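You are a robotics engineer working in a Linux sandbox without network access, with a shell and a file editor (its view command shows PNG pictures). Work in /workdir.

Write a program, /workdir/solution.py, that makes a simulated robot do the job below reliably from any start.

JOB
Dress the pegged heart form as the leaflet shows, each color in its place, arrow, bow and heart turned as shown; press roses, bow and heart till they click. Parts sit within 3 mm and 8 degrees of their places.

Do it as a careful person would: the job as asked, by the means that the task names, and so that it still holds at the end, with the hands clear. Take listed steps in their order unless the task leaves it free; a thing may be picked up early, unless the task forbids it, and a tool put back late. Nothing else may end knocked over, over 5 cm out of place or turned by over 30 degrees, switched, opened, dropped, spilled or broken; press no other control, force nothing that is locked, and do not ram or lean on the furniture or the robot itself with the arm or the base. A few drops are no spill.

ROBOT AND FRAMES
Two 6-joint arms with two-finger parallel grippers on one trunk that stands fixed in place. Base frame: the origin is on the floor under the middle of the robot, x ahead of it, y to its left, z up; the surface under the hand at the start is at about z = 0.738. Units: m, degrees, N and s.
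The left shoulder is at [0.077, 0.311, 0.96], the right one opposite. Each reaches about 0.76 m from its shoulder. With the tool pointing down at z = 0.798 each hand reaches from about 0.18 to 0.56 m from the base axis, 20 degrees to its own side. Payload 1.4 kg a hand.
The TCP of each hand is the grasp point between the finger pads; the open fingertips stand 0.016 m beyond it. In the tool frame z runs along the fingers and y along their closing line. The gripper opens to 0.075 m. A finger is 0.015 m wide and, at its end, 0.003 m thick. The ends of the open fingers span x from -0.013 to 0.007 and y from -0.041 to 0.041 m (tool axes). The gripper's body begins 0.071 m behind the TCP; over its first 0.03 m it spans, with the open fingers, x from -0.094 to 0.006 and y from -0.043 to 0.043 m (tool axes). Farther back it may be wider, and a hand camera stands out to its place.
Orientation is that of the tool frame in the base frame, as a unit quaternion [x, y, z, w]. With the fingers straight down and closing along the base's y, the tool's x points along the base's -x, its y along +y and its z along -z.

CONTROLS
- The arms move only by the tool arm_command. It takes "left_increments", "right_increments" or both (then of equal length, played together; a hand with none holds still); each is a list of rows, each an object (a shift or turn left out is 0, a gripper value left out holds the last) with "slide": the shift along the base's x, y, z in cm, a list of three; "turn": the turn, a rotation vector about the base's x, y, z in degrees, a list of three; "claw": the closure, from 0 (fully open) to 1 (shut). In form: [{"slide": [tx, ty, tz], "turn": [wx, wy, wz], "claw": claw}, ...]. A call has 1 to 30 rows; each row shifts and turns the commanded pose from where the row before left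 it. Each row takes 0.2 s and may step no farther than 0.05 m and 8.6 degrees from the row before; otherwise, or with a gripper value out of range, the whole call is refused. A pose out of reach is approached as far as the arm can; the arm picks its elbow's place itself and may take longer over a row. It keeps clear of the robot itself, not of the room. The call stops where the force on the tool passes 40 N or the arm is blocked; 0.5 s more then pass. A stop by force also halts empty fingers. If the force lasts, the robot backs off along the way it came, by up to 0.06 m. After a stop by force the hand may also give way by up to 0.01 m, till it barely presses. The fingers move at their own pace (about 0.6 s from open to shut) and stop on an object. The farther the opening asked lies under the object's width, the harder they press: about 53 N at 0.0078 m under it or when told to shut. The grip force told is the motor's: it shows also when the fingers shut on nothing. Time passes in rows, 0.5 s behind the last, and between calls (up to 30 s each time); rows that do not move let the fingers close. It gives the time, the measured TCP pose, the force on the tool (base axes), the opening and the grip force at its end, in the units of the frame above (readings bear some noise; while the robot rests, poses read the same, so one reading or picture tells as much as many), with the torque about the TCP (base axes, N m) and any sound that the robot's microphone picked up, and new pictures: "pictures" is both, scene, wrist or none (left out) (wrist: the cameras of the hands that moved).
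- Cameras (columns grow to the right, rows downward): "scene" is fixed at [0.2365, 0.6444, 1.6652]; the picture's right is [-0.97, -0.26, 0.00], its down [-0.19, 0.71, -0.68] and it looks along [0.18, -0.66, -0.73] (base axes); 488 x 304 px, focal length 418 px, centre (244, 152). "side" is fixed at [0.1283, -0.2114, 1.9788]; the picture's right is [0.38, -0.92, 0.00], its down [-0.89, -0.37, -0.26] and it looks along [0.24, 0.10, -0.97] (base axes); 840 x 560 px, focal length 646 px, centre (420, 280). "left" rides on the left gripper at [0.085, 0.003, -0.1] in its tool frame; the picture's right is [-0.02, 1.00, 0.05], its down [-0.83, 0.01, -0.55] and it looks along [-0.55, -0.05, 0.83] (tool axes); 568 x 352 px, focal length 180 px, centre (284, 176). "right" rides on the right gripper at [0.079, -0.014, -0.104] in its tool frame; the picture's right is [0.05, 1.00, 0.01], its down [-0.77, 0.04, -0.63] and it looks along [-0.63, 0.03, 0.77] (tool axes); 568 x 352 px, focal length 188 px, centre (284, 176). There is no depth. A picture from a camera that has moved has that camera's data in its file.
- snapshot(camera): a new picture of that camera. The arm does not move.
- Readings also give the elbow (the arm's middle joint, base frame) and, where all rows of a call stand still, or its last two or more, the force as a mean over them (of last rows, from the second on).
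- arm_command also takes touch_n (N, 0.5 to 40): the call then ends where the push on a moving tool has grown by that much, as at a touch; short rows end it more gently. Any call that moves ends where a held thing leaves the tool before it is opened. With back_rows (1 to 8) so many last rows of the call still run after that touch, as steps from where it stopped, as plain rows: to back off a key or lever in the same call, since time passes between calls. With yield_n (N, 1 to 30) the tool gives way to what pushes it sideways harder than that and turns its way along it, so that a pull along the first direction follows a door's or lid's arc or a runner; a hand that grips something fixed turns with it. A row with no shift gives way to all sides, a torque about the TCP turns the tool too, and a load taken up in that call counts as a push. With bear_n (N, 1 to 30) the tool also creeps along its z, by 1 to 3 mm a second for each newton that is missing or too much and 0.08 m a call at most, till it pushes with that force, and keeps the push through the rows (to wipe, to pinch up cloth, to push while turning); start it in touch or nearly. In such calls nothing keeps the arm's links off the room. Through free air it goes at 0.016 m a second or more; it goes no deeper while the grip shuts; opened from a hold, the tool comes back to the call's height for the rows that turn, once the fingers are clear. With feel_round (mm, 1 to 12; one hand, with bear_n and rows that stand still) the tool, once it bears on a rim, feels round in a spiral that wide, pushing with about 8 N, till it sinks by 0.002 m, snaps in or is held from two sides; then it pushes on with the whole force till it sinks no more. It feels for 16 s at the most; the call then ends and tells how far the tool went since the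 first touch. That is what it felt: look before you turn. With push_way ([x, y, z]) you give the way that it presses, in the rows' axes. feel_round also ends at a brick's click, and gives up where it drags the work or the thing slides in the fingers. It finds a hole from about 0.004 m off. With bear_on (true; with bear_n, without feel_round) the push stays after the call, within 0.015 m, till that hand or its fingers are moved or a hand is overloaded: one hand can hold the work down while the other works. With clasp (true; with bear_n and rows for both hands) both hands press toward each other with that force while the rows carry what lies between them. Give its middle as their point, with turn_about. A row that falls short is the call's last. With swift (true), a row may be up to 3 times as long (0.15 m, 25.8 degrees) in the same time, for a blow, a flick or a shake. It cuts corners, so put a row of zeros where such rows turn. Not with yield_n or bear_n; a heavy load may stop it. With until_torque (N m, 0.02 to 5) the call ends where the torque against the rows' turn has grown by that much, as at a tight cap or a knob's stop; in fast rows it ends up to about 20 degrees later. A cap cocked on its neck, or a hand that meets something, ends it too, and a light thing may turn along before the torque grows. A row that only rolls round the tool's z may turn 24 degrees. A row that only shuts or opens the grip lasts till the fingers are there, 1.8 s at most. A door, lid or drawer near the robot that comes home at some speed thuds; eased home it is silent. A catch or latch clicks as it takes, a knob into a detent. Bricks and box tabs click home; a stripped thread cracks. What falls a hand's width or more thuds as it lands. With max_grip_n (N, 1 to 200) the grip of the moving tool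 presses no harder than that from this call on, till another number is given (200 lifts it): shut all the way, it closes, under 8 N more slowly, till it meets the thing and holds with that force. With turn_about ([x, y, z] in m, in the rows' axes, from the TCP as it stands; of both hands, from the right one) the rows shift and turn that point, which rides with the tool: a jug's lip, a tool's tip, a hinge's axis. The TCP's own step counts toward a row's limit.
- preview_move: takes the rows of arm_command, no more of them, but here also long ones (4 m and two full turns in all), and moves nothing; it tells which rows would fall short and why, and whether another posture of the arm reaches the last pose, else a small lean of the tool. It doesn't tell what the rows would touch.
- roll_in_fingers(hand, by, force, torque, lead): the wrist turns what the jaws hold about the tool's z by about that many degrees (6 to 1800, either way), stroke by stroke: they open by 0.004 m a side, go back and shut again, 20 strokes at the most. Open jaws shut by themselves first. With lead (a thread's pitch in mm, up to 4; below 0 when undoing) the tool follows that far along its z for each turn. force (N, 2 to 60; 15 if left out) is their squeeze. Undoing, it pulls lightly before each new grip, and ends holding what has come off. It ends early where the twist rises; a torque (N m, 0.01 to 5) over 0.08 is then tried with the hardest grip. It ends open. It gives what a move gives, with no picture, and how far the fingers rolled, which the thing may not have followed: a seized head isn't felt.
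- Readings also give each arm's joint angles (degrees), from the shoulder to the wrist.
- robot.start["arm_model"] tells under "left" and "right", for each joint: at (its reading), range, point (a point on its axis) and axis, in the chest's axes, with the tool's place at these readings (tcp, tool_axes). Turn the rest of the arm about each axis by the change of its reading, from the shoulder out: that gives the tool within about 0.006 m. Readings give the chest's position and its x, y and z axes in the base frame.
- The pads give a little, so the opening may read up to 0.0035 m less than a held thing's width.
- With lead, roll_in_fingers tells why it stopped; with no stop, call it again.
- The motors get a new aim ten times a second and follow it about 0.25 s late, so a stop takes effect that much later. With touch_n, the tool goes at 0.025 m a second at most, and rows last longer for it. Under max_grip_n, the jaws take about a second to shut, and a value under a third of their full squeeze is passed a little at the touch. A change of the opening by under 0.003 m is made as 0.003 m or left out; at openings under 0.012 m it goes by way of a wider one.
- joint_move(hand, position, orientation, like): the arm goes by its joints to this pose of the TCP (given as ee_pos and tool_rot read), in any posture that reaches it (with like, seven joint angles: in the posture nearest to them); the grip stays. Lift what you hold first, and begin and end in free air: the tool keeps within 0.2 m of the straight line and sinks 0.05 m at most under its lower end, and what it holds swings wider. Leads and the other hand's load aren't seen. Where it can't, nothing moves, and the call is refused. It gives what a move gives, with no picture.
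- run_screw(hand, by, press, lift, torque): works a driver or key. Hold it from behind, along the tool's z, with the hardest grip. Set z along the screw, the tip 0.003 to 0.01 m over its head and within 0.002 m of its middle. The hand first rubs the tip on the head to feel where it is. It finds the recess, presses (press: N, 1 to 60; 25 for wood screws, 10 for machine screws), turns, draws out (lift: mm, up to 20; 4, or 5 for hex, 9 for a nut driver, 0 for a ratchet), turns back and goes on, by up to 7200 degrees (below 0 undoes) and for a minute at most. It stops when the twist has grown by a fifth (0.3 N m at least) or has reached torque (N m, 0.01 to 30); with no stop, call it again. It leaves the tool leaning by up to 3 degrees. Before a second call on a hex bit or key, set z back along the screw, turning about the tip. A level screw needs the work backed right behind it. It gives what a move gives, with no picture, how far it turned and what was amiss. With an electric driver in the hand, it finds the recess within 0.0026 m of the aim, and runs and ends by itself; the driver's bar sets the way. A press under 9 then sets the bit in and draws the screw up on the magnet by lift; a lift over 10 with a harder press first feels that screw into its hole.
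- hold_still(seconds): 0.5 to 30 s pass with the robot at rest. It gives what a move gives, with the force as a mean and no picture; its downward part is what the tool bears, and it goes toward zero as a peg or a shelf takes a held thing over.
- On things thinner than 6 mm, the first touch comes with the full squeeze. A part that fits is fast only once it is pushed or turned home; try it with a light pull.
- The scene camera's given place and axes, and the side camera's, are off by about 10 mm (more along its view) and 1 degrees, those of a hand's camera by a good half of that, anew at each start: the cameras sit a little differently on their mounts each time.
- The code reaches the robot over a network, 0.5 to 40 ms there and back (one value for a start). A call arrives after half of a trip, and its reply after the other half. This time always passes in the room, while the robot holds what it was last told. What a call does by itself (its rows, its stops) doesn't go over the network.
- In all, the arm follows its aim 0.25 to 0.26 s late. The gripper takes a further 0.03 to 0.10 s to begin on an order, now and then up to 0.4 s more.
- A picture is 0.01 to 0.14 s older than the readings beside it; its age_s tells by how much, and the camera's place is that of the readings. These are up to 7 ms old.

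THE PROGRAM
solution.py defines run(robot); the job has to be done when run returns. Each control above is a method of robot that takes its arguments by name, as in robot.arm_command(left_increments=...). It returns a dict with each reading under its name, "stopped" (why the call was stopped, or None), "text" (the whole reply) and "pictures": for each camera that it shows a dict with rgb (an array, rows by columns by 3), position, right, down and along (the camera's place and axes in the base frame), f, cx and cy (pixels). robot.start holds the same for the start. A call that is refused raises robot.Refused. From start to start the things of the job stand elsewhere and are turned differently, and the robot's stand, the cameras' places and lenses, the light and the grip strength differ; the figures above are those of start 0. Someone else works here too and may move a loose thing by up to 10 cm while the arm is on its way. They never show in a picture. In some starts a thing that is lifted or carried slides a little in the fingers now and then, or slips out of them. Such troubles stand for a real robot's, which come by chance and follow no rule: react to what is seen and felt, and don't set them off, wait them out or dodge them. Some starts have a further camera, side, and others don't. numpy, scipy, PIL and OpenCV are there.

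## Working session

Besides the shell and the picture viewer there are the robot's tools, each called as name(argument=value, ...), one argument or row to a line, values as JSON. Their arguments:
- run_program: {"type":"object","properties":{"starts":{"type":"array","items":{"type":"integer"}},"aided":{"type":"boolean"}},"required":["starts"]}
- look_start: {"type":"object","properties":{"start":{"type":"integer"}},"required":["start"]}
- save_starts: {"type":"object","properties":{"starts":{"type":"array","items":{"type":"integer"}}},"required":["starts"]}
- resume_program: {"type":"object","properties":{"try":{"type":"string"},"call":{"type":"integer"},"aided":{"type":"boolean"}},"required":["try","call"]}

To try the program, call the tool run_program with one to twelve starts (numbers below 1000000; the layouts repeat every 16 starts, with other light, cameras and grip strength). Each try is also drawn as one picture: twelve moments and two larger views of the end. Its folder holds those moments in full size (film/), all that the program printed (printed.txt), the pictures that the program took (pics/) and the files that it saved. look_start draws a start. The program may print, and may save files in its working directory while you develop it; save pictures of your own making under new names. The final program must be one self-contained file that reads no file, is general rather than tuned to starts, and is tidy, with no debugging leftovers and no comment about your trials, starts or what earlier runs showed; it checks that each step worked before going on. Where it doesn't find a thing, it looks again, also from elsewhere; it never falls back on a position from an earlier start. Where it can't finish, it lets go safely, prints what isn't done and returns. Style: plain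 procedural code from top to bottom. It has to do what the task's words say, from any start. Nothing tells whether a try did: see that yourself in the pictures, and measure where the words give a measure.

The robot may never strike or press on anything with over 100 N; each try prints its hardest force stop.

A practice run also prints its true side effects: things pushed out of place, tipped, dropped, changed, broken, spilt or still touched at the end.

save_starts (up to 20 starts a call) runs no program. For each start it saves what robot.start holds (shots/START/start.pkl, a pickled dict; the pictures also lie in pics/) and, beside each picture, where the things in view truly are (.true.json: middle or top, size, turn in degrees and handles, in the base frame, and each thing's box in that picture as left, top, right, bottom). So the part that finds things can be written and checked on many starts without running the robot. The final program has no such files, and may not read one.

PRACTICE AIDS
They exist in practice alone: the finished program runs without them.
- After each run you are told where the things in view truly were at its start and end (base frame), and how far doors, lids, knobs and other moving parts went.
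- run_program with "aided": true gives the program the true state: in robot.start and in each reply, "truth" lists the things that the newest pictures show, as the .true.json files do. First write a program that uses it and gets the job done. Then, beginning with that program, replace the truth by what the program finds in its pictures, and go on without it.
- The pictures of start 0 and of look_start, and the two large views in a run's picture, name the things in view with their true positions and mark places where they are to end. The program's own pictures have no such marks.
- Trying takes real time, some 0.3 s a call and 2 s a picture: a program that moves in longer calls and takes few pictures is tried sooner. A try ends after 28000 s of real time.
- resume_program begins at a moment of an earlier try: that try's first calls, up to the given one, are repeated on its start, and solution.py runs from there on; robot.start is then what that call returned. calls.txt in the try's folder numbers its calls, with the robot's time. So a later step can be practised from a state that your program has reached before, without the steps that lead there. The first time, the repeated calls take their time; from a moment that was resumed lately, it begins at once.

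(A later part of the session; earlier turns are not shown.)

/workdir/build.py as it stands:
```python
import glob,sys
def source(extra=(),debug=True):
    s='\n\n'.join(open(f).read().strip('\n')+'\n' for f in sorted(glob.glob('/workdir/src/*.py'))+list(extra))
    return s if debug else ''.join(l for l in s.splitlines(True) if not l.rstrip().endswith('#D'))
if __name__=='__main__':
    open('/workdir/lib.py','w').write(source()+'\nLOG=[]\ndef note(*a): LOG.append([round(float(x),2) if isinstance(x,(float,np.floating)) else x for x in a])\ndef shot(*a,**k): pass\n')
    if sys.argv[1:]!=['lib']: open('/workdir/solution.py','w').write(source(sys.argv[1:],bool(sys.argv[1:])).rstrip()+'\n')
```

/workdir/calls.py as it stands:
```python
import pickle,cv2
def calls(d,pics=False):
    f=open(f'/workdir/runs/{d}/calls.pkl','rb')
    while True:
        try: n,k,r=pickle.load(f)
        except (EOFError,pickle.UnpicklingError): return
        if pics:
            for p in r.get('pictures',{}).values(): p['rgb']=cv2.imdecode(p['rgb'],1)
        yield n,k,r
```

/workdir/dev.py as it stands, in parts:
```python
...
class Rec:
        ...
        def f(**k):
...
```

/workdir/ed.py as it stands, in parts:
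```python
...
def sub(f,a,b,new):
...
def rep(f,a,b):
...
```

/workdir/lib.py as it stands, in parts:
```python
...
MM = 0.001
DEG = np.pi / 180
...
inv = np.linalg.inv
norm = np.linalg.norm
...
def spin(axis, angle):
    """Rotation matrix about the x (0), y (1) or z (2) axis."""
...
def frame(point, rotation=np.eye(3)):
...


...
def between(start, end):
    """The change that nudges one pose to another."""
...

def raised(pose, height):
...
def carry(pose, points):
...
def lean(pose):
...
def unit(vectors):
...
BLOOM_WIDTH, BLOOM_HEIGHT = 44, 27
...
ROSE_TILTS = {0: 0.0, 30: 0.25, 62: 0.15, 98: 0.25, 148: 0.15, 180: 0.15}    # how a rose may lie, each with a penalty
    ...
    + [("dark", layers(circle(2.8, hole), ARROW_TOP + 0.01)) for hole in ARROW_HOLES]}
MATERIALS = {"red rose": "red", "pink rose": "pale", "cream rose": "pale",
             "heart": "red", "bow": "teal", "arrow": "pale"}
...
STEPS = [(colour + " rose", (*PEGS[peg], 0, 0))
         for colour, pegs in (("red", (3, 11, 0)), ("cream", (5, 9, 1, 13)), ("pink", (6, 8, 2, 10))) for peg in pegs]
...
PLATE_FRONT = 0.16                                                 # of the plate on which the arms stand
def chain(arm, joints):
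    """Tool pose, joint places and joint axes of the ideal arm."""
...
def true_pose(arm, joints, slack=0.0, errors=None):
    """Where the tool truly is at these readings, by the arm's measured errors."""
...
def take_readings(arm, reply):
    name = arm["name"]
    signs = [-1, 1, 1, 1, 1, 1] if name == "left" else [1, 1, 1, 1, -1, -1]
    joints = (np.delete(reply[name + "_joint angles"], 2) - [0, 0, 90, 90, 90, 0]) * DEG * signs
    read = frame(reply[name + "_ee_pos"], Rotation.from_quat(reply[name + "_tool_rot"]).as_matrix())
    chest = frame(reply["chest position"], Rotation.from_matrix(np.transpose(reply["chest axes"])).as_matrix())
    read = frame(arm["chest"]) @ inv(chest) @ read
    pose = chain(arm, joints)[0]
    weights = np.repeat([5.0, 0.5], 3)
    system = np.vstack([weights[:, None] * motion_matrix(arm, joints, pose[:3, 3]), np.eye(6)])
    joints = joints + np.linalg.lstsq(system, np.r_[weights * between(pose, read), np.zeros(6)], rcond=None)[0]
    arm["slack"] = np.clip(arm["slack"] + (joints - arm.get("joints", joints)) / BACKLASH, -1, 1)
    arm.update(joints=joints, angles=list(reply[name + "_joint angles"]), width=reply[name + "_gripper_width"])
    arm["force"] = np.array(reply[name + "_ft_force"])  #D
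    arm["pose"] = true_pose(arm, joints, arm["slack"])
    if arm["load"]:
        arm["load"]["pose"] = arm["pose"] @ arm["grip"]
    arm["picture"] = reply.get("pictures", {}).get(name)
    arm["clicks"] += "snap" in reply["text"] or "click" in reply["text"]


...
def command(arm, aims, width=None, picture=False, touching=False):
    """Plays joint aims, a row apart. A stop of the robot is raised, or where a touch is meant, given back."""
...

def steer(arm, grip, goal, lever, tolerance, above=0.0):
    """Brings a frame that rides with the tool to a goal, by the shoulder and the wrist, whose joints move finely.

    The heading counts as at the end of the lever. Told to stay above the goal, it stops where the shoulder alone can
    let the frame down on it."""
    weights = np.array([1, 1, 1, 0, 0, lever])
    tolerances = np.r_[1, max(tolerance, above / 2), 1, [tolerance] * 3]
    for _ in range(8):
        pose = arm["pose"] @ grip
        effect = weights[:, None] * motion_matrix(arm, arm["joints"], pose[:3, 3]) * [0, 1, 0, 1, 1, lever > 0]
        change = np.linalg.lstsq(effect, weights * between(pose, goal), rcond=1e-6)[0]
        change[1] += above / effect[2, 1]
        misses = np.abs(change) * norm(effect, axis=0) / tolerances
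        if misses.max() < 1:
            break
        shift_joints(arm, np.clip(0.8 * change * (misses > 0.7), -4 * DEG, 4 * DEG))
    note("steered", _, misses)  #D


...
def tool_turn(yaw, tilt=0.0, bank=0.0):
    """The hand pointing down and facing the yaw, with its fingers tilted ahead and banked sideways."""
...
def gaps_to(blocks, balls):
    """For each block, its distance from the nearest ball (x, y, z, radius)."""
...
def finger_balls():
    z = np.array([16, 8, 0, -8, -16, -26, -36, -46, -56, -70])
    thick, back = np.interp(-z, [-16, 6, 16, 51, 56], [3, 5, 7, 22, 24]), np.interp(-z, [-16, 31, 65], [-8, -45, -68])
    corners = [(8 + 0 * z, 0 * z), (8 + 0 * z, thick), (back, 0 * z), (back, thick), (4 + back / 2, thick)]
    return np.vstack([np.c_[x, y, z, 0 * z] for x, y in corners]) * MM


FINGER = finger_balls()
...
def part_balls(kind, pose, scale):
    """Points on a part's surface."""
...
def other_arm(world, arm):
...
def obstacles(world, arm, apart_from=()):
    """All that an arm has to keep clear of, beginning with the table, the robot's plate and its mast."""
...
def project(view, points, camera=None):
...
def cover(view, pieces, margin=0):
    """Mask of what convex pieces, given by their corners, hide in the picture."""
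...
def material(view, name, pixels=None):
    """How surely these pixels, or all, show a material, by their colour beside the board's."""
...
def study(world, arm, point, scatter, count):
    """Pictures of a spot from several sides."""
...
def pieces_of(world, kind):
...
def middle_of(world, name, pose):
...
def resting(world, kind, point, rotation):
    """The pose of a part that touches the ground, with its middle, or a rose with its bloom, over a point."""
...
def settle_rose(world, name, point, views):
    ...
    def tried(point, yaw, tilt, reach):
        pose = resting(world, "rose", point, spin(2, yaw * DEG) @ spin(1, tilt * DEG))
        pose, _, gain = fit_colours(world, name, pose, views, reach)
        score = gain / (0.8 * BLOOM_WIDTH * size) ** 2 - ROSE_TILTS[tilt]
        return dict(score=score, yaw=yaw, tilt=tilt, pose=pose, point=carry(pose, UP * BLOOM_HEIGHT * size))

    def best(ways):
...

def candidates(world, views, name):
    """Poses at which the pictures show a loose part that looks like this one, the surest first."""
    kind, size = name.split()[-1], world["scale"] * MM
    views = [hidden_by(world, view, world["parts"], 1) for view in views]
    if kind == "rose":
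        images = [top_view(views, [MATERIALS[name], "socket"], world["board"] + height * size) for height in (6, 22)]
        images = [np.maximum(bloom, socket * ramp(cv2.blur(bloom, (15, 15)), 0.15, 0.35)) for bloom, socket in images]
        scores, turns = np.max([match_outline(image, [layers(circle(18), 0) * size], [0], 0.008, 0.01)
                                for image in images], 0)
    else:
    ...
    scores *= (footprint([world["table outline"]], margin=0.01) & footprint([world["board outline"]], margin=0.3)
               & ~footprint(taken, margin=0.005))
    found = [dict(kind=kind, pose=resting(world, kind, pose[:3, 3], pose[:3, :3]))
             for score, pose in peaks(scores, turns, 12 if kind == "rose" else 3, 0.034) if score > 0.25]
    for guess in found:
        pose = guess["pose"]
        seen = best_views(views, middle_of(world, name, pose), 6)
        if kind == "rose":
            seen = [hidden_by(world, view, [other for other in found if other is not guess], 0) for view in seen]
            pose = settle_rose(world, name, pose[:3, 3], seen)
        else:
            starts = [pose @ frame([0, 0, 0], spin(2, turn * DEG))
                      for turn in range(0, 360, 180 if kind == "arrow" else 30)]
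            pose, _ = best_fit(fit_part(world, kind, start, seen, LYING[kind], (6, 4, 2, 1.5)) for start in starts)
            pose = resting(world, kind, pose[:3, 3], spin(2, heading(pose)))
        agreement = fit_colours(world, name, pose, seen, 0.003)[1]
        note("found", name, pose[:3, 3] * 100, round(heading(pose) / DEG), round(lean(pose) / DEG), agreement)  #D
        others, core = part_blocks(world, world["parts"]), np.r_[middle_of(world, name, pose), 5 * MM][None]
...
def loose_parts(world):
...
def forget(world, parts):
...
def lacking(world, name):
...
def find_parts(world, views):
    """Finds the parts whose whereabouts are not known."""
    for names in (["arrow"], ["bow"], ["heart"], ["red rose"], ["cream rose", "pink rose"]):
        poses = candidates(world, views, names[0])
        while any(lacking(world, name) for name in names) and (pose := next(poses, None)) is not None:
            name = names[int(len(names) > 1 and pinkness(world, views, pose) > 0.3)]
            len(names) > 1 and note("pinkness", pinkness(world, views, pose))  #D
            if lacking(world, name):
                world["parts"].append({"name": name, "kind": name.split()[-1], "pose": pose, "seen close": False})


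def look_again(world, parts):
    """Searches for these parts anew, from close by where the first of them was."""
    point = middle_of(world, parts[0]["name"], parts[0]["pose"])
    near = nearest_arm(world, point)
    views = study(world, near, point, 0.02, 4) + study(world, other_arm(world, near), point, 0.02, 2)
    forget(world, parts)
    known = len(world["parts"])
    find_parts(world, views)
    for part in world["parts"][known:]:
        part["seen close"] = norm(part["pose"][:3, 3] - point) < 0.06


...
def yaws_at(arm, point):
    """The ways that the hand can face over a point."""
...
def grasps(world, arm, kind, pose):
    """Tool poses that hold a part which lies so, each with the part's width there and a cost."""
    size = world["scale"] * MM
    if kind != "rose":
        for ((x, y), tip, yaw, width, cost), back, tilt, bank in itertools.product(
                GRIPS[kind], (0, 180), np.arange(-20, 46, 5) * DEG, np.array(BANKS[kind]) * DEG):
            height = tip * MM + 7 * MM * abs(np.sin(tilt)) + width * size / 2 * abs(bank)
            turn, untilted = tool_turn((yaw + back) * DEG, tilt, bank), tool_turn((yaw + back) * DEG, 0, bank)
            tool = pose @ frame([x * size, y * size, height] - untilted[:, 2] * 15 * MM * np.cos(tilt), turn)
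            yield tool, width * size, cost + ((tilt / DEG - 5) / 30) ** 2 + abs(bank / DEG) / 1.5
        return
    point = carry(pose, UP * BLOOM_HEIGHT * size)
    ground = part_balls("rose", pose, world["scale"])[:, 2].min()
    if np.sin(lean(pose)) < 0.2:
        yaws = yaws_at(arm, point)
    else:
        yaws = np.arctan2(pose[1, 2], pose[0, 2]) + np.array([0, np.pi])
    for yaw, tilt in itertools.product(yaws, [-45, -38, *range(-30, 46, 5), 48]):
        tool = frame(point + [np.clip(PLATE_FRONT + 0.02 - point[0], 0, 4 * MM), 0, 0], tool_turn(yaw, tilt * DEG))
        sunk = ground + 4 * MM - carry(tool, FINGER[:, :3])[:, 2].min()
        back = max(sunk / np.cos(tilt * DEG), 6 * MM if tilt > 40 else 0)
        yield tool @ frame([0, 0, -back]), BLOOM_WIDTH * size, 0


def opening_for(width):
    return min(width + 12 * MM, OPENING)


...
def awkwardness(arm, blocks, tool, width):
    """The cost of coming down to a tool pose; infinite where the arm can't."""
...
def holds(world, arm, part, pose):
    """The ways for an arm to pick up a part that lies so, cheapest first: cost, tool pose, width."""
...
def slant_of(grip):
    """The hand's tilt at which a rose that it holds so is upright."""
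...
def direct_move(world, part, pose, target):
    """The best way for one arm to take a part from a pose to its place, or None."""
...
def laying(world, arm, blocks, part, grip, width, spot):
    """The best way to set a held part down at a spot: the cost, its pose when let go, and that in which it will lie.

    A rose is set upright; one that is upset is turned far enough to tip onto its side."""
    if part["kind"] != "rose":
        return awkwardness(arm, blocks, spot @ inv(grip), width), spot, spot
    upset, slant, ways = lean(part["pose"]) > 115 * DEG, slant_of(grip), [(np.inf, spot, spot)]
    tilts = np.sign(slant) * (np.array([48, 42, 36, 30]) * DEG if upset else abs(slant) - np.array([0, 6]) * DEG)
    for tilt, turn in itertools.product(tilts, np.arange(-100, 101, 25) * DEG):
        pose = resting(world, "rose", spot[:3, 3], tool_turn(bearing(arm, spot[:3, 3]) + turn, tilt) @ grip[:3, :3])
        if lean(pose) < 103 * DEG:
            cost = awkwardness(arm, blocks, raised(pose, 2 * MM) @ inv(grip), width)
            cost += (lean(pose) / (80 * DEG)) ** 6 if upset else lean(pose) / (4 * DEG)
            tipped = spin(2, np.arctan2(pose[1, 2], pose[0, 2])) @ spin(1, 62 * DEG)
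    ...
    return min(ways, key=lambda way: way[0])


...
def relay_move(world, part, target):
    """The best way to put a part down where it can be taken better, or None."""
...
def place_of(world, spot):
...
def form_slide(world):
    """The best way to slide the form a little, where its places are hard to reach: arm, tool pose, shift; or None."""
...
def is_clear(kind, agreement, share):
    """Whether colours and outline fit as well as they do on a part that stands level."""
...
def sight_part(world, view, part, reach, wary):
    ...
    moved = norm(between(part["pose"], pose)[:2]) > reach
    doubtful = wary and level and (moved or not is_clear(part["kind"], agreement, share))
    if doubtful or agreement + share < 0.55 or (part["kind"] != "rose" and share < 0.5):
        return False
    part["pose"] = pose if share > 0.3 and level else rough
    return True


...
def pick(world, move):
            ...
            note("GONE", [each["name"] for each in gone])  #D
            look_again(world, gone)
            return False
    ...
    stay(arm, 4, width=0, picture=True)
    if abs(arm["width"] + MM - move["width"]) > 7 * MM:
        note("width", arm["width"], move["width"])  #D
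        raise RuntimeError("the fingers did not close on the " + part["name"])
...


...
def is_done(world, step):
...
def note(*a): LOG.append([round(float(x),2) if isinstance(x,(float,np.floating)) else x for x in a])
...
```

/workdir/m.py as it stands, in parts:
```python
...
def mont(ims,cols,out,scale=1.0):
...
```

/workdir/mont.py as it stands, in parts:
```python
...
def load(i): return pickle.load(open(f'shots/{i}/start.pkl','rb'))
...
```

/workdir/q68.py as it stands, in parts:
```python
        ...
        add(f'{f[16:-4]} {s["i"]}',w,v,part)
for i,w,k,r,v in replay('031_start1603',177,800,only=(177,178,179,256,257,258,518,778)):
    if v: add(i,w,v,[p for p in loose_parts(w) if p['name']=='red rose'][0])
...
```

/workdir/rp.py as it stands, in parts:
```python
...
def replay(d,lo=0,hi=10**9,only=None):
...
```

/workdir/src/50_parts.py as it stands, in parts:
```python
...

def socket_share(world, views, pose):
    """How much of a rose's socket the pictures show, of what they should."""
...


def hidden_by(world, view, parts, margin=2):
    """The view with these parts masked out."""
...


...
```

```bash
cd /workdir; cat > q70.py <<'E'
from rp import *
import lib
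def case(d,lo,hi,name,at,show_=True):
    V=[];w0=None
    for i,w,k,r,v in replay(d,lo,hi):
        if v: V.append(v);w0=w0 or w
    w=w0;p=min([p for p in loose_parts(w) if p['name']==name],key=lambda p:norm(p['pose'][:2,3]-at));forget(w,[p]);ims=[]
    old=lib.settle_rose;op=lib.peaks
    def pk(*a):
        o=list(op(*a));print('   peaks',[(round(s,2),np.round(P[:2,3]*100,1).tolist()) for s,P in o if s>.25]);return o
    def sr(world,name,point,views):
        P=old(world,name,point,views)
        for v in views[:6]:
            c=project(v,middle_of(w,'rose',P));h=30;f=lambda x:cv2.warpAffine(x,np.array([[h/60,0,c[0]-h],[0,h/60,c[1]-h]]),(120,120),flags=cv2.INTER_LINEAR|cv2.WARP_INVERSE_MAP)
            im=np.uint8(f(v['rgb'])*(.45+.55*f(v['free'])[...,None]))
            for _,Q in pieces_of(w,'rose'): cv2.polylines(im,[cv2.convexHull(np.int32((project(v,carry(P,Q))-c+h)*60/h))],True,(255,255,0))
            ims.append(im[::-1,::-1].copy())
        ims.extend([np.zeros((120,120,3),np.uint8)]*(6-len(views)));return P
    lib.settle_rose=sr;lib.peaks=pk;lib.note=lambda *a:print('  ',str(a).replace('np.float64','')[:220]);print(d,lo);find_parts(w,V);lib.settle_rose=old;lib.peaks=op
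    return ims[:6]
C=[('031_start1603',93,106,'red rose',(.53,.28)),('031_start1603',158,173,'red rose',(.62,.28)),('031_start334',201,214,'pink rose',(.64,.24)),('031_start1601',137,150,'red rose',(.48,.25)),('031_start1606',205,218,'cream rose',(.62,.2)),('030_start332',255,268,'cream rose',(.34,-.03)),('030_start321',297,312,'pink rose',(.47,.03)),('031_start1607',216,229,'pink rose',(.56,.15))]
mont(sum([case(*c) for c in C],[]),12,'v/m.png')
E
rm -f v/m.png; python3 q70.py
```

```text
031_start1603 93
   peaks [(0.82, [60.7, 28.0])]
   ('rose', [(0, (0.63)), (30, (0.46)), (62, (0.64)), (98, (0.4)), (148, (0.38)), (180, (0.3)), (0, (0.6)), (62, (0.64))])
   ('found', 'red rose', array([62.72, 27.87, 75.19]), 172, 62, (0.685368604943421))
031_start1603 158
   peaks [(0.83, [61.2, 28.5]), (0.37, [58.5, 26.8])]
   ('rose', [(0, (0.42)), (30, (0.16)), (62, (0.31)), (98, (0.11)), (148, (0.08)), (180, (-0.0)), (0, (0.39)), (62, (0.3))])
   ('found', 'red rose', array([60.39, 28.13, 74.16]), 0, 0, (0.6851863783314125))
031_start334 201
   peaks [(0.62, [72.2, 26.0]), (0.47, [26.8, 26.2]), (0.44, [25.0, 29.0]), (0.39, [35.5, -4.0]), (0.38, [34.8, -7.3]), (0.36, [25.8, 36.5]), (0.36, [27.5, 33.5]), (0.35, [28.5, 18.8]), (0.35, [62.0, -1.0]), (0.33, [61.5, -6.8]), (0.32, [47.8, -1.5]), (0.32, [29.8, 24.5])]
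   ('rose', [(0, (0.43)), (30, (0.61)), (62, (1.16)), (98, (1.37)), (148, (0.87)), (180, (0.45)), (98, (1.37))])
   ('found', 'cream rose', array([70.24, 25.01, 76.3 ]), -164, 98, (1.3386052443801741))
   ('pinkness', np.float32(0.84839845))
031_start1601 137
   peaks [(0.88, [56.2, 27.5])]
   ('rose', [(0, (0.71)), (30, (0.51)), (62, (0.72)), (98, (0.54)), (148, (0.44)), (180, (0.33)), (0, (0.68)), (62, (0.76))])
   ('found', 'red rose', array([57.93, 28.54, 74.66]), -164, 62, (0.7736408813745601))
031_start1606 205
   peaks [(0.65, [64.0, 17.2]), (0.5, [21.0, 17.8]), (0.5, [23.8, 16.0]), (0.41, [57.8, -19.5]), (0.39, [68.2, -28.2]), (0.37, [59.5, -23.0]), (0.37, [68.5, 9.0]), (0.34, [74.8, -10.8]), (0.34, [62.2, 20.0]), (0.34, [27.0, 15.0]), (0.32, [54.2, -21.0]), (0.32, [78.0, 16.8])]
   ('rose', [(0, (0.14)), (30, (-0.13)), (62, (-0.04)), (98, (0.42)), (148, (1.04)), (180, (1.19)), (180, (1.21))])
   ('found', 'cream rose', array([64.72, 17.02, 77.53]), 180, 180, (1.6150947122435997))
   ('pinkness', np.float32(0.0))
030_start332 255
   peaks [(0.84, [43.0, -5.0]), (0.45, [61.0, -22.8]), (0.4, [29.5, 3.0]), (0.39, [55.8, -42.2]), (0.39, [30.5, 6.7]), (0.39, [34.2, -39.5]), (0.36, [48.5, -39.3]), (0.35, [58.5, -44.0]), (0.35, [45.5, -46.0]), (0.35, [29.8, -33.0]), (0.34, [37.5, -21.8]), (0.33, [31.5, -35.8])]
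   ('rose', [(0, (0.68)), (30, (0.82)), (62, (0.98)), (98, (0.63)), (148, (0.1)), (180, (-0.07)), (62, (1.03))])
   ('found', 'cream rose', array([40.67, -4.61, 75.13]), -8, 62, (1.0974528475811227))
   ('pinkness', np.float32(0.0))
030_start321 297
   peaks [(0.79, [52.8, 2.8]), (0.47, [71.2, 4.2]), (0.44, [81.0, 6.2]), (0.41, [56.5, -33.5]), (0.4, [61.5, -11.5]), (0.38, [43.2, -26.0]), (0.38, [28.5, -22.8]), (0.37, [58.8, -36.0]), (0.37, [27.8, -26.3]), (0.36, [33.0, 13.3]), (0.36, [33.0, 17.2]), (0.33, [43.0, -30.0])]
   ('rose', [(0, (0.51)), (30, (0.17)), (62, (0.18)), (98, (0.55)), (148, (1.32)), (180, (1.48)), (180, (1.48))])
   ('found', 'cream rose', array([52.69,  2.97, 79.2 ]), 180, 180, (1.3678908735438695))
   ('pinkness', np.float32(1.0521001))
031_start1607 216
   peaks [(0.7, [56.5, 8.5]), (0.44, [27.0, 25.8]), (0.41, [62.2, 4.2]), (0.41, [72.0, -4.8]), (0.36, [28.8, 23.0]), (0.35, [50.2, 13.5]), (0.35, [68.0, -22.8]), (0.34, [59.7, 7.5]), (0.32, [29.3, 35.2]), (0.32, [70.8, -25.0]), (0.31, [61.5, -20.0]), (0.31, [32.8, 9.7])]
   ('rose', [(0, (0.91)), (30, (0.54)), (62, (0.61)), (98, (0.49)), (148, (0.44)), (180, (0.4)), (0, (0.8))])
   ('found', 'cream rose', array([55.38,  8.71, 75.06]), 0, 0, (0.7787100228382804))
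   ('pinkness', np.float32(1.1149268))
```

View /workdir/v/m.png

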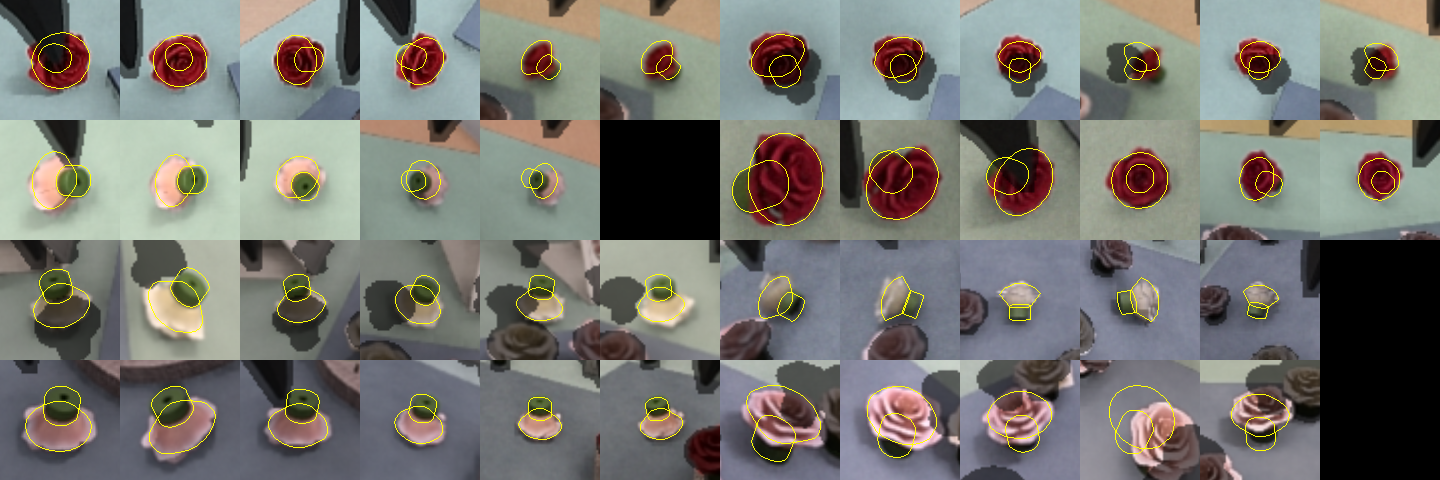

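```bash
cd /workdir; cat ed.py; cat > e32.py <<'E'
from ed import *
sub('50','def socket_share(','def hidden_by(','''def lacks_socket(world, views, pose):
    """Whether pictures from the side show no socket under a bloom, so that the rose can't be lying so."""
    socket, bloom = (carry(pose, corners) for _, corners in pieces_of(world, "rose"))
    views = [view for view in views if abs(unit(view["camera"][:3, 3] - pose[:3, 3]) @ pose[:3, 2]) < 0.66]
    due = sum((view["free"] * cover(view, [socket]) * ~cover(view, [bloom, bloom - 4 * MM * pose[:3, 2]])).sum()
              for view in views)
    shown = sum((view["free"] * cover(view, [socket], 3) * material(view, "socket")).sum() for view in views)
    return shown < 0.1 * due - 10


''')
rep('55','''        score = gain / (0.8 * BLOOM_WIDTH * size) ** 2 - ROSE_TILTS[tilt]
''','''        score = gain / (0.8 * BLOOM_WIDTH * size) ** 2 - ROSE_TILTS[tilt]
        score -= 0.3 * (tilt == 0 and lacks_socket(world, views, pose))
''')
rep('55','''def candidates(world, views, name):
    """Poses at which the pictures show a loose part that looks like this one, the surest first."""''','''def candidates(world, views, name, count):
    """Poses at which the pictures show one of so many loose parts that look like this one, the surest first."""''')
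rep('55','''            seen = [hidden_by(world, view, [other for other in found if other is not guess], 0) for view in seen]
''','''            rivals = [other for other in found[:count] if other is not guess and count > 1]
            seen = [hidden_by(world, view, rivals, 0) for view in seen]
''')
rep('55','candidates(world, views, names[0])','candidates(world, views, names[0], sum(lacking(world, name) for name in names))')
rep('55','''def look_again(world, parts):
    """Searches for these parts anew, from close by where the first of them was."""''','''def look_again(world, parts, *views):
    """Searches for these parts anew, in given pictures and in new ones from close by where the first of them was."""''')
rep('55','    views = study(world, near, point, 0.02, 4) + study(world, other_arm(world, near), point, 0.02, 2)','    views = [*views, *study(world, near, point, 0.02, 4), *study(world, other_arm(world, near), point, 0.02, 2)]')
rep('70','''    doubtful = wary and level and (moved or not is_clear(part["kind"], agreement, share))
    if doubtful or agreement + share < 0.55 or (part["kind"] != "rose" and share < 0.5):
''','''    doubtful = wary and level and (moved or not is_clear(part["kind"], agreement, share))
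    misshapen = level and lacks_socket(world, [view], rough) if part["kind"] == "rose" else share < 0.5
    if doubtful or misshapen or agreement + share < 0.55:
''')
rep('70','            look_again(world, gone)','            look_again(world, gone, view)')
# finger base and blocked hand
rep('25','''    thick, back = np.interp(-z, [-16, 6, 16, 51, 56], [3, 5, 7, 22, 24]), np.interp(-z, [-16, 31, 65], [-8, -45, -68])
''','''    thick = np.interp(-z, [-16, 6, 16, 51, 56], [3, 5, 7, 22, 24])
    back = np.interp(-z, [-16, 31, 46, 56], [-8, -45, -66, -94])
''')
rep('20','''    arm.update(joints=joints, angles=list(reply[name + "_joint angles"]), width=reply[name + "_gripper_width"])
    arm["force"] = np.array(reply[name + "_ft_force"])  #D
    arm["pose"] = true_pose(arm, joints, arm["slack"])
''','''    arm.update(joints=joints, angles=list(reply[name + "_joint angles"]), width=reply[name + "_gripper_width"],
               force=np.array(reply[name + "_ft_force"]), pose=true_pose(arm, joints, arm["slack"]))
''')
rep('20','''def steer(''','''def is_blocked(arm):
    """Whether the hand presses on something and stays well behind its aim."""
    return norm(arm["force"]) > 6 and norm(between(chain(arm, arm["joints"])[0], chain(arm, arm["aim"])[0])[:3]) > 0.015


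def steer(''')
rep('20','''    for _ in range(8):
        pose = arm["pose"] @ grip
''','''    for _ in range(8):
        if is_blocked(arm):
            note("BLOCKED", arm["force"])  #D
            command(arm, np.linspace(arm["aim"], arm["joints"], 3)[1:])
            break
        pose = arm["pose"] @ grip
''')
E
PYTHONPATH=. python3 e32.py; python3 build.py lib; grep -n "def lacks_socket" -A14 src/50_parts.py | tail -6; sed -i "s/('031_start1603',93,/('031_start1603',92,/;s/('031_start334',201,/('031_start334',200,/;s/('031_start1601',137,/('031_start1601',135,/;s/('031_start1606',205,/('031_start1606',201,/;s/('030_start332',255,/('030_start332',253,/;s/('030_start321',297,/('030_start321',293,/;s/('031_start1607',216,/('031_start1607',212,/" q70.py; python3 q70.py | grep -v "pinkness" | cut -c1-170
```

```text
import glob
def F(f): return glob.glob(f'/workdir/src/{f}*')[0] if f[0].isdigit() else '/workdir/'+f
def sub(f,a,b,new):
    f=F(f);s=open(f).read();i=s.index(a);j=s.index(b,i+1) if b else len(s);open(f,'w').write(s[:i]+new+s[j:])
def rep(f,a,b):
    f=F(f);s=open(f).read();assert s.count(a)==1,(f,a,s.count(a));open(f,'w').write(s.replace(a,b))
96-
97-def hidden_by(world, view, parts, margin=2):
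98-    """The view with these parts masked out."""
99-    pieces = [carry(part["pose"], corners) for part in parts for _, corners in pieces_of(world, part["kind"])]
100-    return dict(view, free=view["free"] * ~cover(view, pieces, margin))
101-
031_start1603 92
   peaks [(0.8, [60.7, 28.0])]
   ('rose', [(0, (0.4)), (30, (0.56)), (62, (0.7)), (98, (0.49)), (148, (0.42)), (180, (0.35)), (30, (0.5)), (62, (0.68))])
   ('found', 'red rose', array([62.7 , 27.58, 75.19]), 164, 62, (0.7085441276433105))
031_start1603 158
   peaks [(0.83, [61.2, 28.5]), (0.37, [58.5, 26.8])]
   ('rose', [(0, (0.46)), (30, (0.57)), (62, (0.77)), (98, (0.48)), (148, (0.4)), (180, (0.34)), (62, (0.72))])
   ('found', 'red rose', array([62.77, 27.9 , 75.19]), 172, 62, (0.7015447014039278))
031_start334 200
   peaks [(0.61, [72.2, 26.0]), (0.47, [26.8, 26.2]), (0.44, [25.0, 29.0]), (0.39, [35.5, -4.0]), (0.38, [34.8, -7.3]), (0.36, [25.8, 36.5]), (0.36, [27.5, 33.5]), (0.35,
   ('rose', [(0, (0.36)), (30, (0.48)), (62, (1.01)), (98, (1.23)), (148, (0.97)), (180, (0.6)), (98, (1.24))])
   ('found', 'cream rose', array([70.31, 24.96, 76.3 ]), -164, 98, (1.2194038717281683))
031_start1601 135
   peaks [(0.87, [56.2, 27.5])]
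   ('rose', [(0, (0.38)), (30, (0.47)), (62, (0.72)), (98, (0.52)), (148, (0.43)), (180, (0.34)), (62, (0.75))])
   ('found', 'red rose', array([57.84, 28.79, 74.66]), -156, 62, (0.7977778657952616))
031_start1606 201
   peaks [(0.7, [64.0, 17.2]), (0.5, [21.0, 17.8]), (0.5, [23.8, 16.0]), (0.41, [57.8, -19.5]), (0.39, [68.2, -28.2]), (0.37, [59.5, -23.0]), (0.37, [61.5, 19.5]), (0.36,
   ('rose', [(0, (0.27)), (30, (-0.01)), (62, (0.02)), (98, (0.5)), (148, (1.26)), (180, (1.52)), (180, (1.56))])
   ('found', 'cream rose', array([64.6 , 17.12, 77.53]), 180, 180, (1.4610513801634502))
030_start332 253
   peaks [(0.84, [43.0, -5.0]), (0.45, [61.0, -22.8]), (0.39, [29.5, 2.8]), (0.39, [55.8, -42.2]), (0.39, [34.2, -39.5]), (0.39, [30.5, 6.7]), (0.36, [48.5, -39.3]), (0.3
   ('rose', [(0, (0.66)), (30, (0.8)), (62, (0.99)), (98, (0.65)), (148, (0.1)), (180, (-0.08)), (62, (1.05))])
   ('found', 'cream rose', array([40.75, -4.51, 75.13]), -16, 62, (1.1210984287613897))
030_start321 293
   peaks [(0.69, [53.0, 2.8]), (0.47, [71.2, 4.2]), (0.44, [81.0, 6.2]), (0.41, [56.5, -33.5]), (0.39, [61.5, -11.5]), (0.38, [43.2, -26.0]), (0.38, [28.5, -22.8]), (0.37
   ('rose', [(0, (0.49)), (30, (0.14)), (62, (0.2)), (98, (0.53)), (148, (1.32)), (180, (1.42)), (148, (1.21)), (180, (1.33))])
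   ('found', 'cream rose', array([52.69,  2.93, 79.2 ]), 180, 180, (1.2490398671333705))
031_start1607 212
   peaks [(0.71, [56.5, 8.5]), (0.44, [27.0, 25.8]), (0.41, [62.2, 4.2]), (0.4, [72.0, -4.8]), (0.37, [59.7, 7.5]), (0.36, [28.8, 23.0]), (0.35, [50.2, 13.5]), (0.35, [68
   ('rose', [(0, (1.12)), (30, (0.78)), (62, (0.83)), (98, (0.59)), (148, (0.45)), (180, (0.42)), (0, (1.01))])
   ('found', 'cream rose', array([55.57,  8.67, 75.06]), 0, 0, (0.8691117716313694))
```

```bash
cd /workdir; cat > e32.py <<'E'
from ed import *
rep('55',' if other is not guess and count > 1]',' if other is not guess]')
sub('60','    if np.sin(lean(pose)) < 0.2:','def opening_for','''    facings = [(yaw, BLOOM_WIDTH, 0) for yaw in yaws_at(arm, point)]
    if np.sin(lean(pose)) > 0.2:    # a lying rose can be righted only if it lies along the fingers
        along = np.arctan2(pose[1, 2], pose[0, 2])
        facings = [(yaw, 58, 8) for yaw, _, _ in facings] + [(along + turn, BLOOM_WIDTH, 0) for turn in (0, np.pi)]
    for (yaw, width, cost), tilt in itertools.product(facings, [-45, -38, *range(-30, 46, 5), 48]):
        tool = frame(point + [np.clip(PLATE_FRONT + 0.02 - point[0], 0, 4 * MM), 0, 0], tool_turn(yaw, tilt * DEG))
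        sunk = ground + 4 * MM - carry(tool, FINGER[:, :3])[:, 2].min()
        back = max(sunk / np.cos(tilt * DEG), 6 * MM if tilt > 40 else 0)
        yield tool @ frame([0, 0, -back]), width * size, cost


''')
sub('60','''    A rose is set upright; one''','''    tilts = np.sign''','''    A rose is set upright, one that is upset turned far enough to tip onto its side, or else it is laid as it lay."""
    if part["kind"] != "rose":
        return awkwardness(arm, blocks, spot @ inv(grip), width), spot, spot
    upset, slant = lean(part["pose"]) > 115 * DEG, slant_of(grip)
    pose = resting(world, "rose", spot[:3, 3], (spot @ part["pose"])[:3, :3])
    ways = [(awkwardness(arm, blocks, raised(pose, 2 * MM) @ inv(grip), width) + 12, pose, pose)]
''')
rep('60','        if lean(pose) < 103 * DEG:','        if lean(pose) < (103 if upset else 12) * DEG:')
rep('70','''    if abs(arm["width"] + MM - move["width"]) > 7 * MM:
''','''    if arm["width"] < 8 * MM or (lean(part["pose"]) < 15 * DEG and abs(arm["width"] + MM - move["width"]) > 7 * MM):
''')
E
PYTHONPATH=. python3 e32.py; python3 build.py lib; cat > q71.py <<'E'
from rp import *
ds=sorted(glob.glob('/workdir/runs/03[01]_start*'))
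for seed in range(int(sys.argv[1]),int(sys.argv[2])):
    g=np.random.default_rng(seed);p=ds[g.integers(len(ds))];ws=sorted(int(f.split('/w')[-1][:-4]) for f in glob.glob(p+'/w*.pkl'));w=pickle.load(open(f'{p}/w{ws[g.integers(1,9)]}.pkl','rb'))
    step=[s for s in STEPS if not is_done(w,s)][0];R=[q for q in loose_parts(w) if q['name']==step[0]];q=max(R,key=lambda q:q['pose'][0,3]+g.normal(0,.1))
    B=np.delete(obstacles(w,w['arms']['left'],(q,*w['arms'].values())),0,0)
    while 1:
        a=g.uniform(0,6.3);t=g.choice([62,62,98,148,180]);y=g.uniform(0,360);P=resting(w,'rose',q['pose'][:3,3]+g.uniform(.04,.1)*spin(2,a)[:,0],spin(2,y*DEG)@spin(1,t*DEG))
        if gaps_to(B,part_balls('rose',P,w['scale'])).min()>.004 and P[0,3]>.19: break
    q['pose']=P;target=w['form']@place_of(w,step[1]);t0=time.time()
    s=f"{seed} {p[-9:]} {P[:2,3]*100} r{min(norm((middle_of(w,'rose',P)-a['base'])[:2]) for a in w['arms'].values()):.2f} t{t} y{y:.0f}:"
    for n in range(6):
        m=direct_move(w,q,q['pose'],target)
        if m: s+=f" OK {m['cost']:.1f}";break
        m=relay_move(w,q,target)
        if not m: s+=f" NONE holds{[len(holds(w,a,q,q['pose'])) for a in w['arms'].values()]}";break
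        q['pose']=m['rest'];s+=f" >w{m['width']/MM:.0f},{lean(m['goal'])/DEG:.0f},c{m['cost']:.0f}"
    print(s,f'{time.time()-t0:.0f}s',flush=True)
E
export OMP_NUM_THREADS=1; (timeout 550 python3 q71.py 0 20 > o1.txt &  timeout 550 python3 q71.py 20 40 > o2.txt; wait); cat o1.txt o2.txt
```

```text
0 start1613 [ 32.04 -16.06] r0.30 t180 y263: >w42,97,c10 >w42,0,c5 OK 2.9 68s
1 _start335 [59.84 19.68] r0.53 t62 y152: >w44,0,c3 OK 1.6 12s
2 start1613 [41.49  6.4 ] r0.42 t98 y216: >w42,98,c18 >w42,6,c8 OK 3.1 99s
3 start1612 [39.05 10.37] r0.37 t62 y156: >w42,0,c5 OK 1.7 6s
4 start1610 [31.1   2.08] r0.37 t62 y196: >w42,0,c4 OK 1.1 13s
5 start1608 [30.46 18.89] r0.26 t62 y84: >w45,0,c2 OK 0.7 15s
6 _start334 [29.76 32.8 ] r0.22 t98 y228: >w42,98,c17 >w42,6,c6 OK 0.9 65s
7 start1615 [50.51 14.32] r0.47 t180 y108: >w44,90,c5 >w44,0,c2 OK 0.9 30s
8 start1610 [43.06 17.8 ] r0.37 t98 y134: >w42,6,c7 OK 2.5 20s
9 _start334 [26.66 20.58] r0.23 t148 y258: >w42,70,c5 >w42,0,c3 OK 0.9 27s
10 start1611 [38.18 15.33] r0.34 t98 y185: >w44,0,c5 OK 0.7 23s
11 _start326 [53.69 30.69] r0.50 t98 y334: >w47,98,c16 >w47,0,c3 OK 1.1 63s
12 start1606 [53.66 36.69] r0.47 t62 y126: >w47,0,c3 OK 0.8 10s
13 start1614 [71.81 20.72] r0.68 t148 y1: >w42,148,c31 >w42,73,c4 >w42,0,c2 OK 1.5 49s
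14 _start326 [36.82 16.34] r0.33 t62 y231: >w47,0,c2 OK 0.5 11s
15 start1615 [48.3  28.49] r0.41 t62 y206: >w44,0,c3 OK 0.8 16s
16 start1601 [39.33  4.46] r0.43 t62 y250: >w46,0,c5 OK 0.8 11s
20 start1614 [62.53 30.13] r0.58 t62 y355: >w42,62,c16 >w42,0,c3 OK 0.9 56s
21 _start331 [24.99 19.39] r0.21 t62 y227: >w44,62,c14 >w44,0,c2 OK 0.8 52s
22 start1611 [55.94 27.41] r0.51 t62 y301: >w44,6,c10 OK 1.1 19s
23 _start321 [70.46 10.1 ] r0.67 t148 y235: >w61,80,c17 >w46,0,c2 OK 0.5 48s
24 _start333 [31.71  9.44] r0.32 t62 y203: >w42,6,c11 OK 3.0 41s
25 start1601 [46.71 29.54] r0.43 t98 y1: >w46,98,c17 >w46,0,c3 OK 1.1 65s
26 start1613 [41.85 17.3 ] r0.39 t62 y293: >w42,0,c5 OK 3.1 11s
27 _start321 [67.09  9.47] r0.67 t98 y335: >w46,98,c22 >w46,0,c5 OK 0.5 37s
28 start1607 [58.59 -1.65] r0.61 t148 y18: >w59,101,c23 >w45,0,c2 OK 0.6 124s
29 start1615 [31.87 18.09] r0.30 t62 y8: >w44,0,c5 OK 0.6 10s
30 _start324 [69.05 14.13] r0.65 t148 y282: >w55,101,c25 >w41,0,c3 OK 1.3 26sTraceback (most recent call last):
  File "/workdir/q71.py", line 4, in <module>
    g=np.random.default_rng(seed);p=ds[g.integers(len(ds))];ws=sorted(int(f.split('/w')[-1][:-4]) for f in glob.glob(p+'/w*.pkl'));w=pickle.load(open(f'{p}/w{ws[g.integers(1,9)]}.pkl','rb'))
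                                                                                                                                                              ~~^^^^^^^^^^^^^^^^^
IndexError: list index out of range
```

```bash
cd /workdir; cat > q72.py <<'E'
from rp import *
import lib
ds={}
for p in sorted(glob.glob('/workdir/runs/029_start*')+glob.glob('/workdir/runs/03[01]_start*')): ds[int(p.split('start')[1])%16]=p
for L in map(int,sys.argv[1:]):
    p=ds[L];ws=sorted(int(f.split('/w')[-1][:-4]) for f in glob.glob(p+'/w*.pkl'));w=pickle.load(open(f'{p}/w{ws[0]}.pkl','rb'));s=f'{L}:';t0=time.time()
    for a in w['arms'].values(): a.setdefault('field',np.arctan(176/185))
    sl=form_slide(w)
    if sl: w['form']=frame(sl[2])@w['form'];s+=' slide'
    for step in STEPS:
        for n in range(4):
            target=w['form']@place_of(w,step[1]);parts=[q for q in loose_parts(w) if q['name']==step[0]]
            m=min(filter(None,(direct_move(w,q,q['pose'],target) for q in parts)),key=lambda m:m['cost'],default=None)
            r=None
            if m is None: r=relay_move(w,parts[0],target)
            elif m['cost']>6 and (e:=relay_move(w,m['part'],target)) and e['cost']+2<m['cost']: r=e
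            if r: r['part']['pose']=r['rest'];s+=f" >{r['cost']:.0f}";continue
            if m is None: s+=' NONE';break
            m['part'].update(step=step,place=place_of(w,step[1]),pose=target);s+=f" {step[0][0]}{m['cost']:.1f}";break
    print(s,f'{time.time()-t0:.0f}s',flush=True)
E
export OMP_NUM_THREADS=1; (timeout 570 python3 q72.py 10 0 1 2 3 4 5 6 > o1.txt &  timeout 570 python3 q72.py 7 8 9 11 12 13 14 15 > o2.txt; wait); cat o1.txt o2.txt
```

```text
10: r0.9 r1.4 r1.8 c1.0 c0.8 c1.5 c1.6 p1.4 p1.6 >2 p1.0 >6 p1.3 a3.9 b3.7 h0.8 34s
0: r1.2 r1.7 >4 r1.3 c0.9 c1.7 c2.1 c2.0 p1.2 p2.1 p2.3 p3.7 a0.7 b3.9 h0.9 21s
1: r2.6 r1.2 r1.4 c0.7 c1.1 c1.9 c5.3 p1.6 p5.8 >1 p0.7 p3.2 a0.7 b6.3 h0.9 35s
2: r0.7 r0.7 r4.8 c0.9 c1.3 >2 c0.9 >2 c0.7 p1.3 p1.8 p0.8 p1.5 a2.1 b4.5 h0.7 27s
3: r1.5 r1.4 r4.1 c0.8 c0.6 c0.6 c1.5 p1.0 p0.8 p0.8 >7 >2 p0.8 a1.1 b3.3 >3 h0.7 64s
4: r1.1 r0.9 r2.5 c1.0 c1.4 c1.0 c1.8 p1.3 p2.5 p1.9 p2.0 a1.1 b5.1 h1.1 16s
5: r2.9 r1.4 r2.2 c1.0 c1.9 c1.1 c2.1 p1.4 p3.1 p3.1 p2.3 a2.3 b4.8 h2.1 13s
6: slide r1.4 r1.0 r0.7 c0.9 c1.0 c1.3 c1.0 p3.0 p1.5 p1.0 p0.7 a8.9 b15.8 h0.8 67s
7: r0.7 r1.7 r3.8 c0.8 c1.2 c2.1 c3.7 p1.7 p2.6 >1 p0.7 p2.8 a0.5 b5.0 h2.2 19s
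8: r1.3 r1.5 >4 r0.8 c4.2 c0.6 c0.6 c2.8 p3.0 p1.2 p3.3 p2.7 a1.9 >14 b4.2 h1.3 38s
9: r0.8 r0.9 r5.7 c0.9 c1.0 c2.4 c2.7 p1.2 p1.3 p1.5 p1.6 a1.1 b3.8 h0.6 18s
11: r0.6 r1.0 r1.0 c1.3 c1.4 c2.1 >8 >2 c0.6 p2.2 p4.8 p2.3 p1.3 a3.7 >11 b5.9 h0.8 67s
12: r1.0 r1.0 >5 >4 r2.7 c1.1 c1.2 c1.8 c5.3 p1.6 p1.4 p2.2 p2.4 a0.6 b3.7 h0.9 47s
13: slide r1.9 r0.8 >7 >5 r3.1 c1.0 c1.2 c3.4 >5 >4 c2.4 p1.2 p1.4 p2.8 >2 p1.5 a2.6 b3.7 h1.7 144s
14: r1.0 r1.3 r1.5 c0.9 c1.1 c1.1 c1.8 p1.1 p2.4 p1.8 p1.6 a0.9 b3.5 h0.9 15s
15: r0.6 r1.4 r2.1 c1.3 c1.4 c1.6 c2.0 p2.1 p2.2 p0.9 p1.2 >4 a2.7 b5.8 h2.0 31s
```

```bash
cd /workdir; python3 sm.py 031_start1608 031_start1606 031_start1601 031_start1611 031_start1612 031_start1613 031_start1614 031_start1615 031_start1607
```

```text
031_start1608  |90 rR=1.3 .p19! |114 rL=1.5 ..p12! |133 relay rL=3.7 [41.36 35.61] 0.0  |145 rL=0.8 .p12! |163 cR=4.0  |187 cL=0.6 .p19! |210 cR=0.6 .p19! |230 cL=2.8  |248 pL=3.0 .....p12! |269 pL=1.2 .p19! |290 pL=3.5 .x7p12! |319 pL=2.7 ..p12! |340 aR=1.9 Fm1.85 |368 bR=35.3  |368 relay bR=14.1 [33.39 23.81] 0.0 GONE |384 bR=36.3  |384 relay bR=19.9 [36.48 20.2 ] 0.0  |400 bL=4.0 .....p12! |423 hR=1.3 .p38.p38.p38.p38...p38.p38...p38.p38...p38.F.p38.p38..p38.p38..p38.x21Fp38.p38.p38.p38.p38.x35p12.F.p38.p38.p12.x49p12F <the heart does not go home> |797 hR=3.2 .p38.p12..p12!
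031_start1606  |90 slide f  |113 rR=1.4 .p12! |130 rL=1.0 ....p19! |153 rL=0.7 .p12! |176 cR=0.9 .p12! |200 cL=1.0 GONE |218 cL=1.0 .p19! |238 cL=1.3 ..p12! |262 relay cL=6.7 [32.74 17.62] 87.0  |289 relay pR=2.5 [ 49.3  -33.28] 0.0  |302 relay cL=3.6 [33.42 -0.35] 0.0  |333 cR=0.5 .p12! |354 pR=2.5 ..p12! |378 pL=1.8 .x8p12! |408 pR=1.0 .p12! |427 pL=0.7 .p12! |447 aR=8.9 Fm0.23 |474 bR=15.3 D.p38...p12.p12....p12..p12..p12...p12oFS <stopped in row 3 (right hand): the force on> |613 bR=11.6 D.x7p12.p12....p12....p12oF..p12..p12..p12...p12.p12..p12...p12....p38! |714 hR=0.8 .p38.p12.x14F.p12!
031_start1601  |90 rR=2.6 .p19! |109 rL=1.2 .p12! |134 rL=1.4 GONE |166 relay rL=3.0 [36.78  6.95] 0.0  |195 rR=0.8 .p19! |212 cR=0.7 .p12! |231 cR=1.1 .p12! |254 cR=1.9 .p19! |272 cL=5.3 ..p12! |291 pR=1.6 .p19! |312 pR=5.7 .p12! |328 relay pL=1.6 [49.95  4.86] 0.0  |344 pR=0.9 .p19! |367 pL=3.1 .p12! |386 aR=0.7 Fm1.96 |415 bR=6.0 .p12! |434 hR=0.9 .p12!
031_start1611  |90 rR=0.6 .p19! |112 rL=1.0 .p12! |133 rL=1.0 .p19! |154 cR=1.3 .p19! |174 cL=1.4 .p12! |197 cR=2.1 .p19! |238 relay cL=7.9 [33.8  18.27] 94.0  |268 relay cL=2.2 [34.47 16.63] 0.0  |297 cR=0.8 .p19! |316 pR=2.2 .p12! |337 pL=4.8 .p12! |356 pR=2.3 .p12! |377 pL=1.3 ..p19! |404 aR=3.7 Fm1.26 |427 bR=13.3  |427 relay bR=10.8 [ 55.82 -42.7 ] 0.0  |441 bR=5.9 .x16oF.x14p12.p12.p12.p12.....p12.p12....p12.p12oF.x26p12...p26! |584 hR=0.8 ....p19!
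031_start1612  |90 rR=1.0 .p12.x10p19! |122 rR=1.0 ....p19! |163 relay rL=5.4 [38.47 23.02] 84.0  |194 relay rR=4.9 [ 27.82 -54.26] 0.0  |217 rR=2.9 .x7p19! |241 cR=1.1 .p19! |260 cR=1.2 ....p19! |282 cR=1.8 .p26! |302 cL=5.4 .p12! |327 pR=1.6 .p19! |348 pR=1.4 .p19! |365 pR=2.2 .x14p19! |402 pR=2.4 ..p19! |426 aR=0.6 FFm3.22 |456 bR=3.7 ...p12! |478 hR=1.0 .p12.p12.....p12!
031_start1613  |90 slide f  |114 rR=2.0 .x6p26! |137 rR=0.8 ...p19! |175 relay rL=6.2 [32.16 20.01] 84.0  |205 relay rR=4.0 [ 26.99 -17.  ] 0.0  |232 rL=2.6 .p12! |252 cR=1.1 .p19! |279 cR=1.2 .p12! |295 cR=3.4 ....p26! |334 relay cL=5.2 [34.7  16.41] 84.0  |362 relay cR=3.9 [43.82  0.09] 0.0  |393 cR=2.4 .p26! |413 pR=1.2 .p12! |432 pR=1.4 ...p12! |454 pR=2.9 .p26! |473 pR=6.1  |473 relay pR=2.1 [33.64 -9.28] 0.0  |487 pR=1.4 .p19! |504 aR=2.6 Fm1.02 |527 bR=3.7 .p12! |545 hR=1.6 .x8p19!
031_start1614  |90 rR=1.0 .p19! |111 rR=1.4 .p19! |131 rL=1.5 .p19! |150 cR=0.9 .p12! |168 cL=1.1 ..p19! |189 cL=1.1 ...p12! |213 cL=1.8 .....p12! |241 pR=1.1 .p12! |262 pL=2.4 ...p12! |283 pL=1.8 .....p12! |306 pL=1.6 ...p12! |325 aR=0.8 Fm2.01 |351 bR=3.6 .p19! |375 hR=0.9 .p12..p12!
031_start1615  |90 rR=0.6 .p12! |108 rL=1.4 ..p12! |133 rL=2.1 .p19! |153 cR=1.3 ..p12! |173 cL=1.4 .p12! |193 cR=1.6 .p19! |215 cL=2.0 .p12! |240 pR=2.0 ..p12! |259 pR=2.1 .p12! |274 pR=1.0 .p12! |297 pR=1.2 .p12! |313 relay aR=3.8 [ 49.6  -44.79] 0.0  |327 aR=2.8 Fm2.44 |349 bR=5.8 ..p12! |373 hR=2.0 .p12!
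031_start1607  |90 rR=0.7 .p19! |111 rR=1.7 ...p19! |129 rL=3.8 ..p12! |148 cR=0.8 .p12! |167 cR=1.2 .p12! |188 cR=2.1 ...p19! |211 cL=3.5 GONE |229 cL=3.8 GONE |247 cL=3.7 ....p12! |270 pR=1.7 .p12! |294 pR=2.6 .p12! |316 pR=2.9 .p19! |339 pL=2.7 .p12! |360 aR=0.6 Fm2.33 |382 bR=4.9 .p12! |406 hR=2.2 .x7p19!
```

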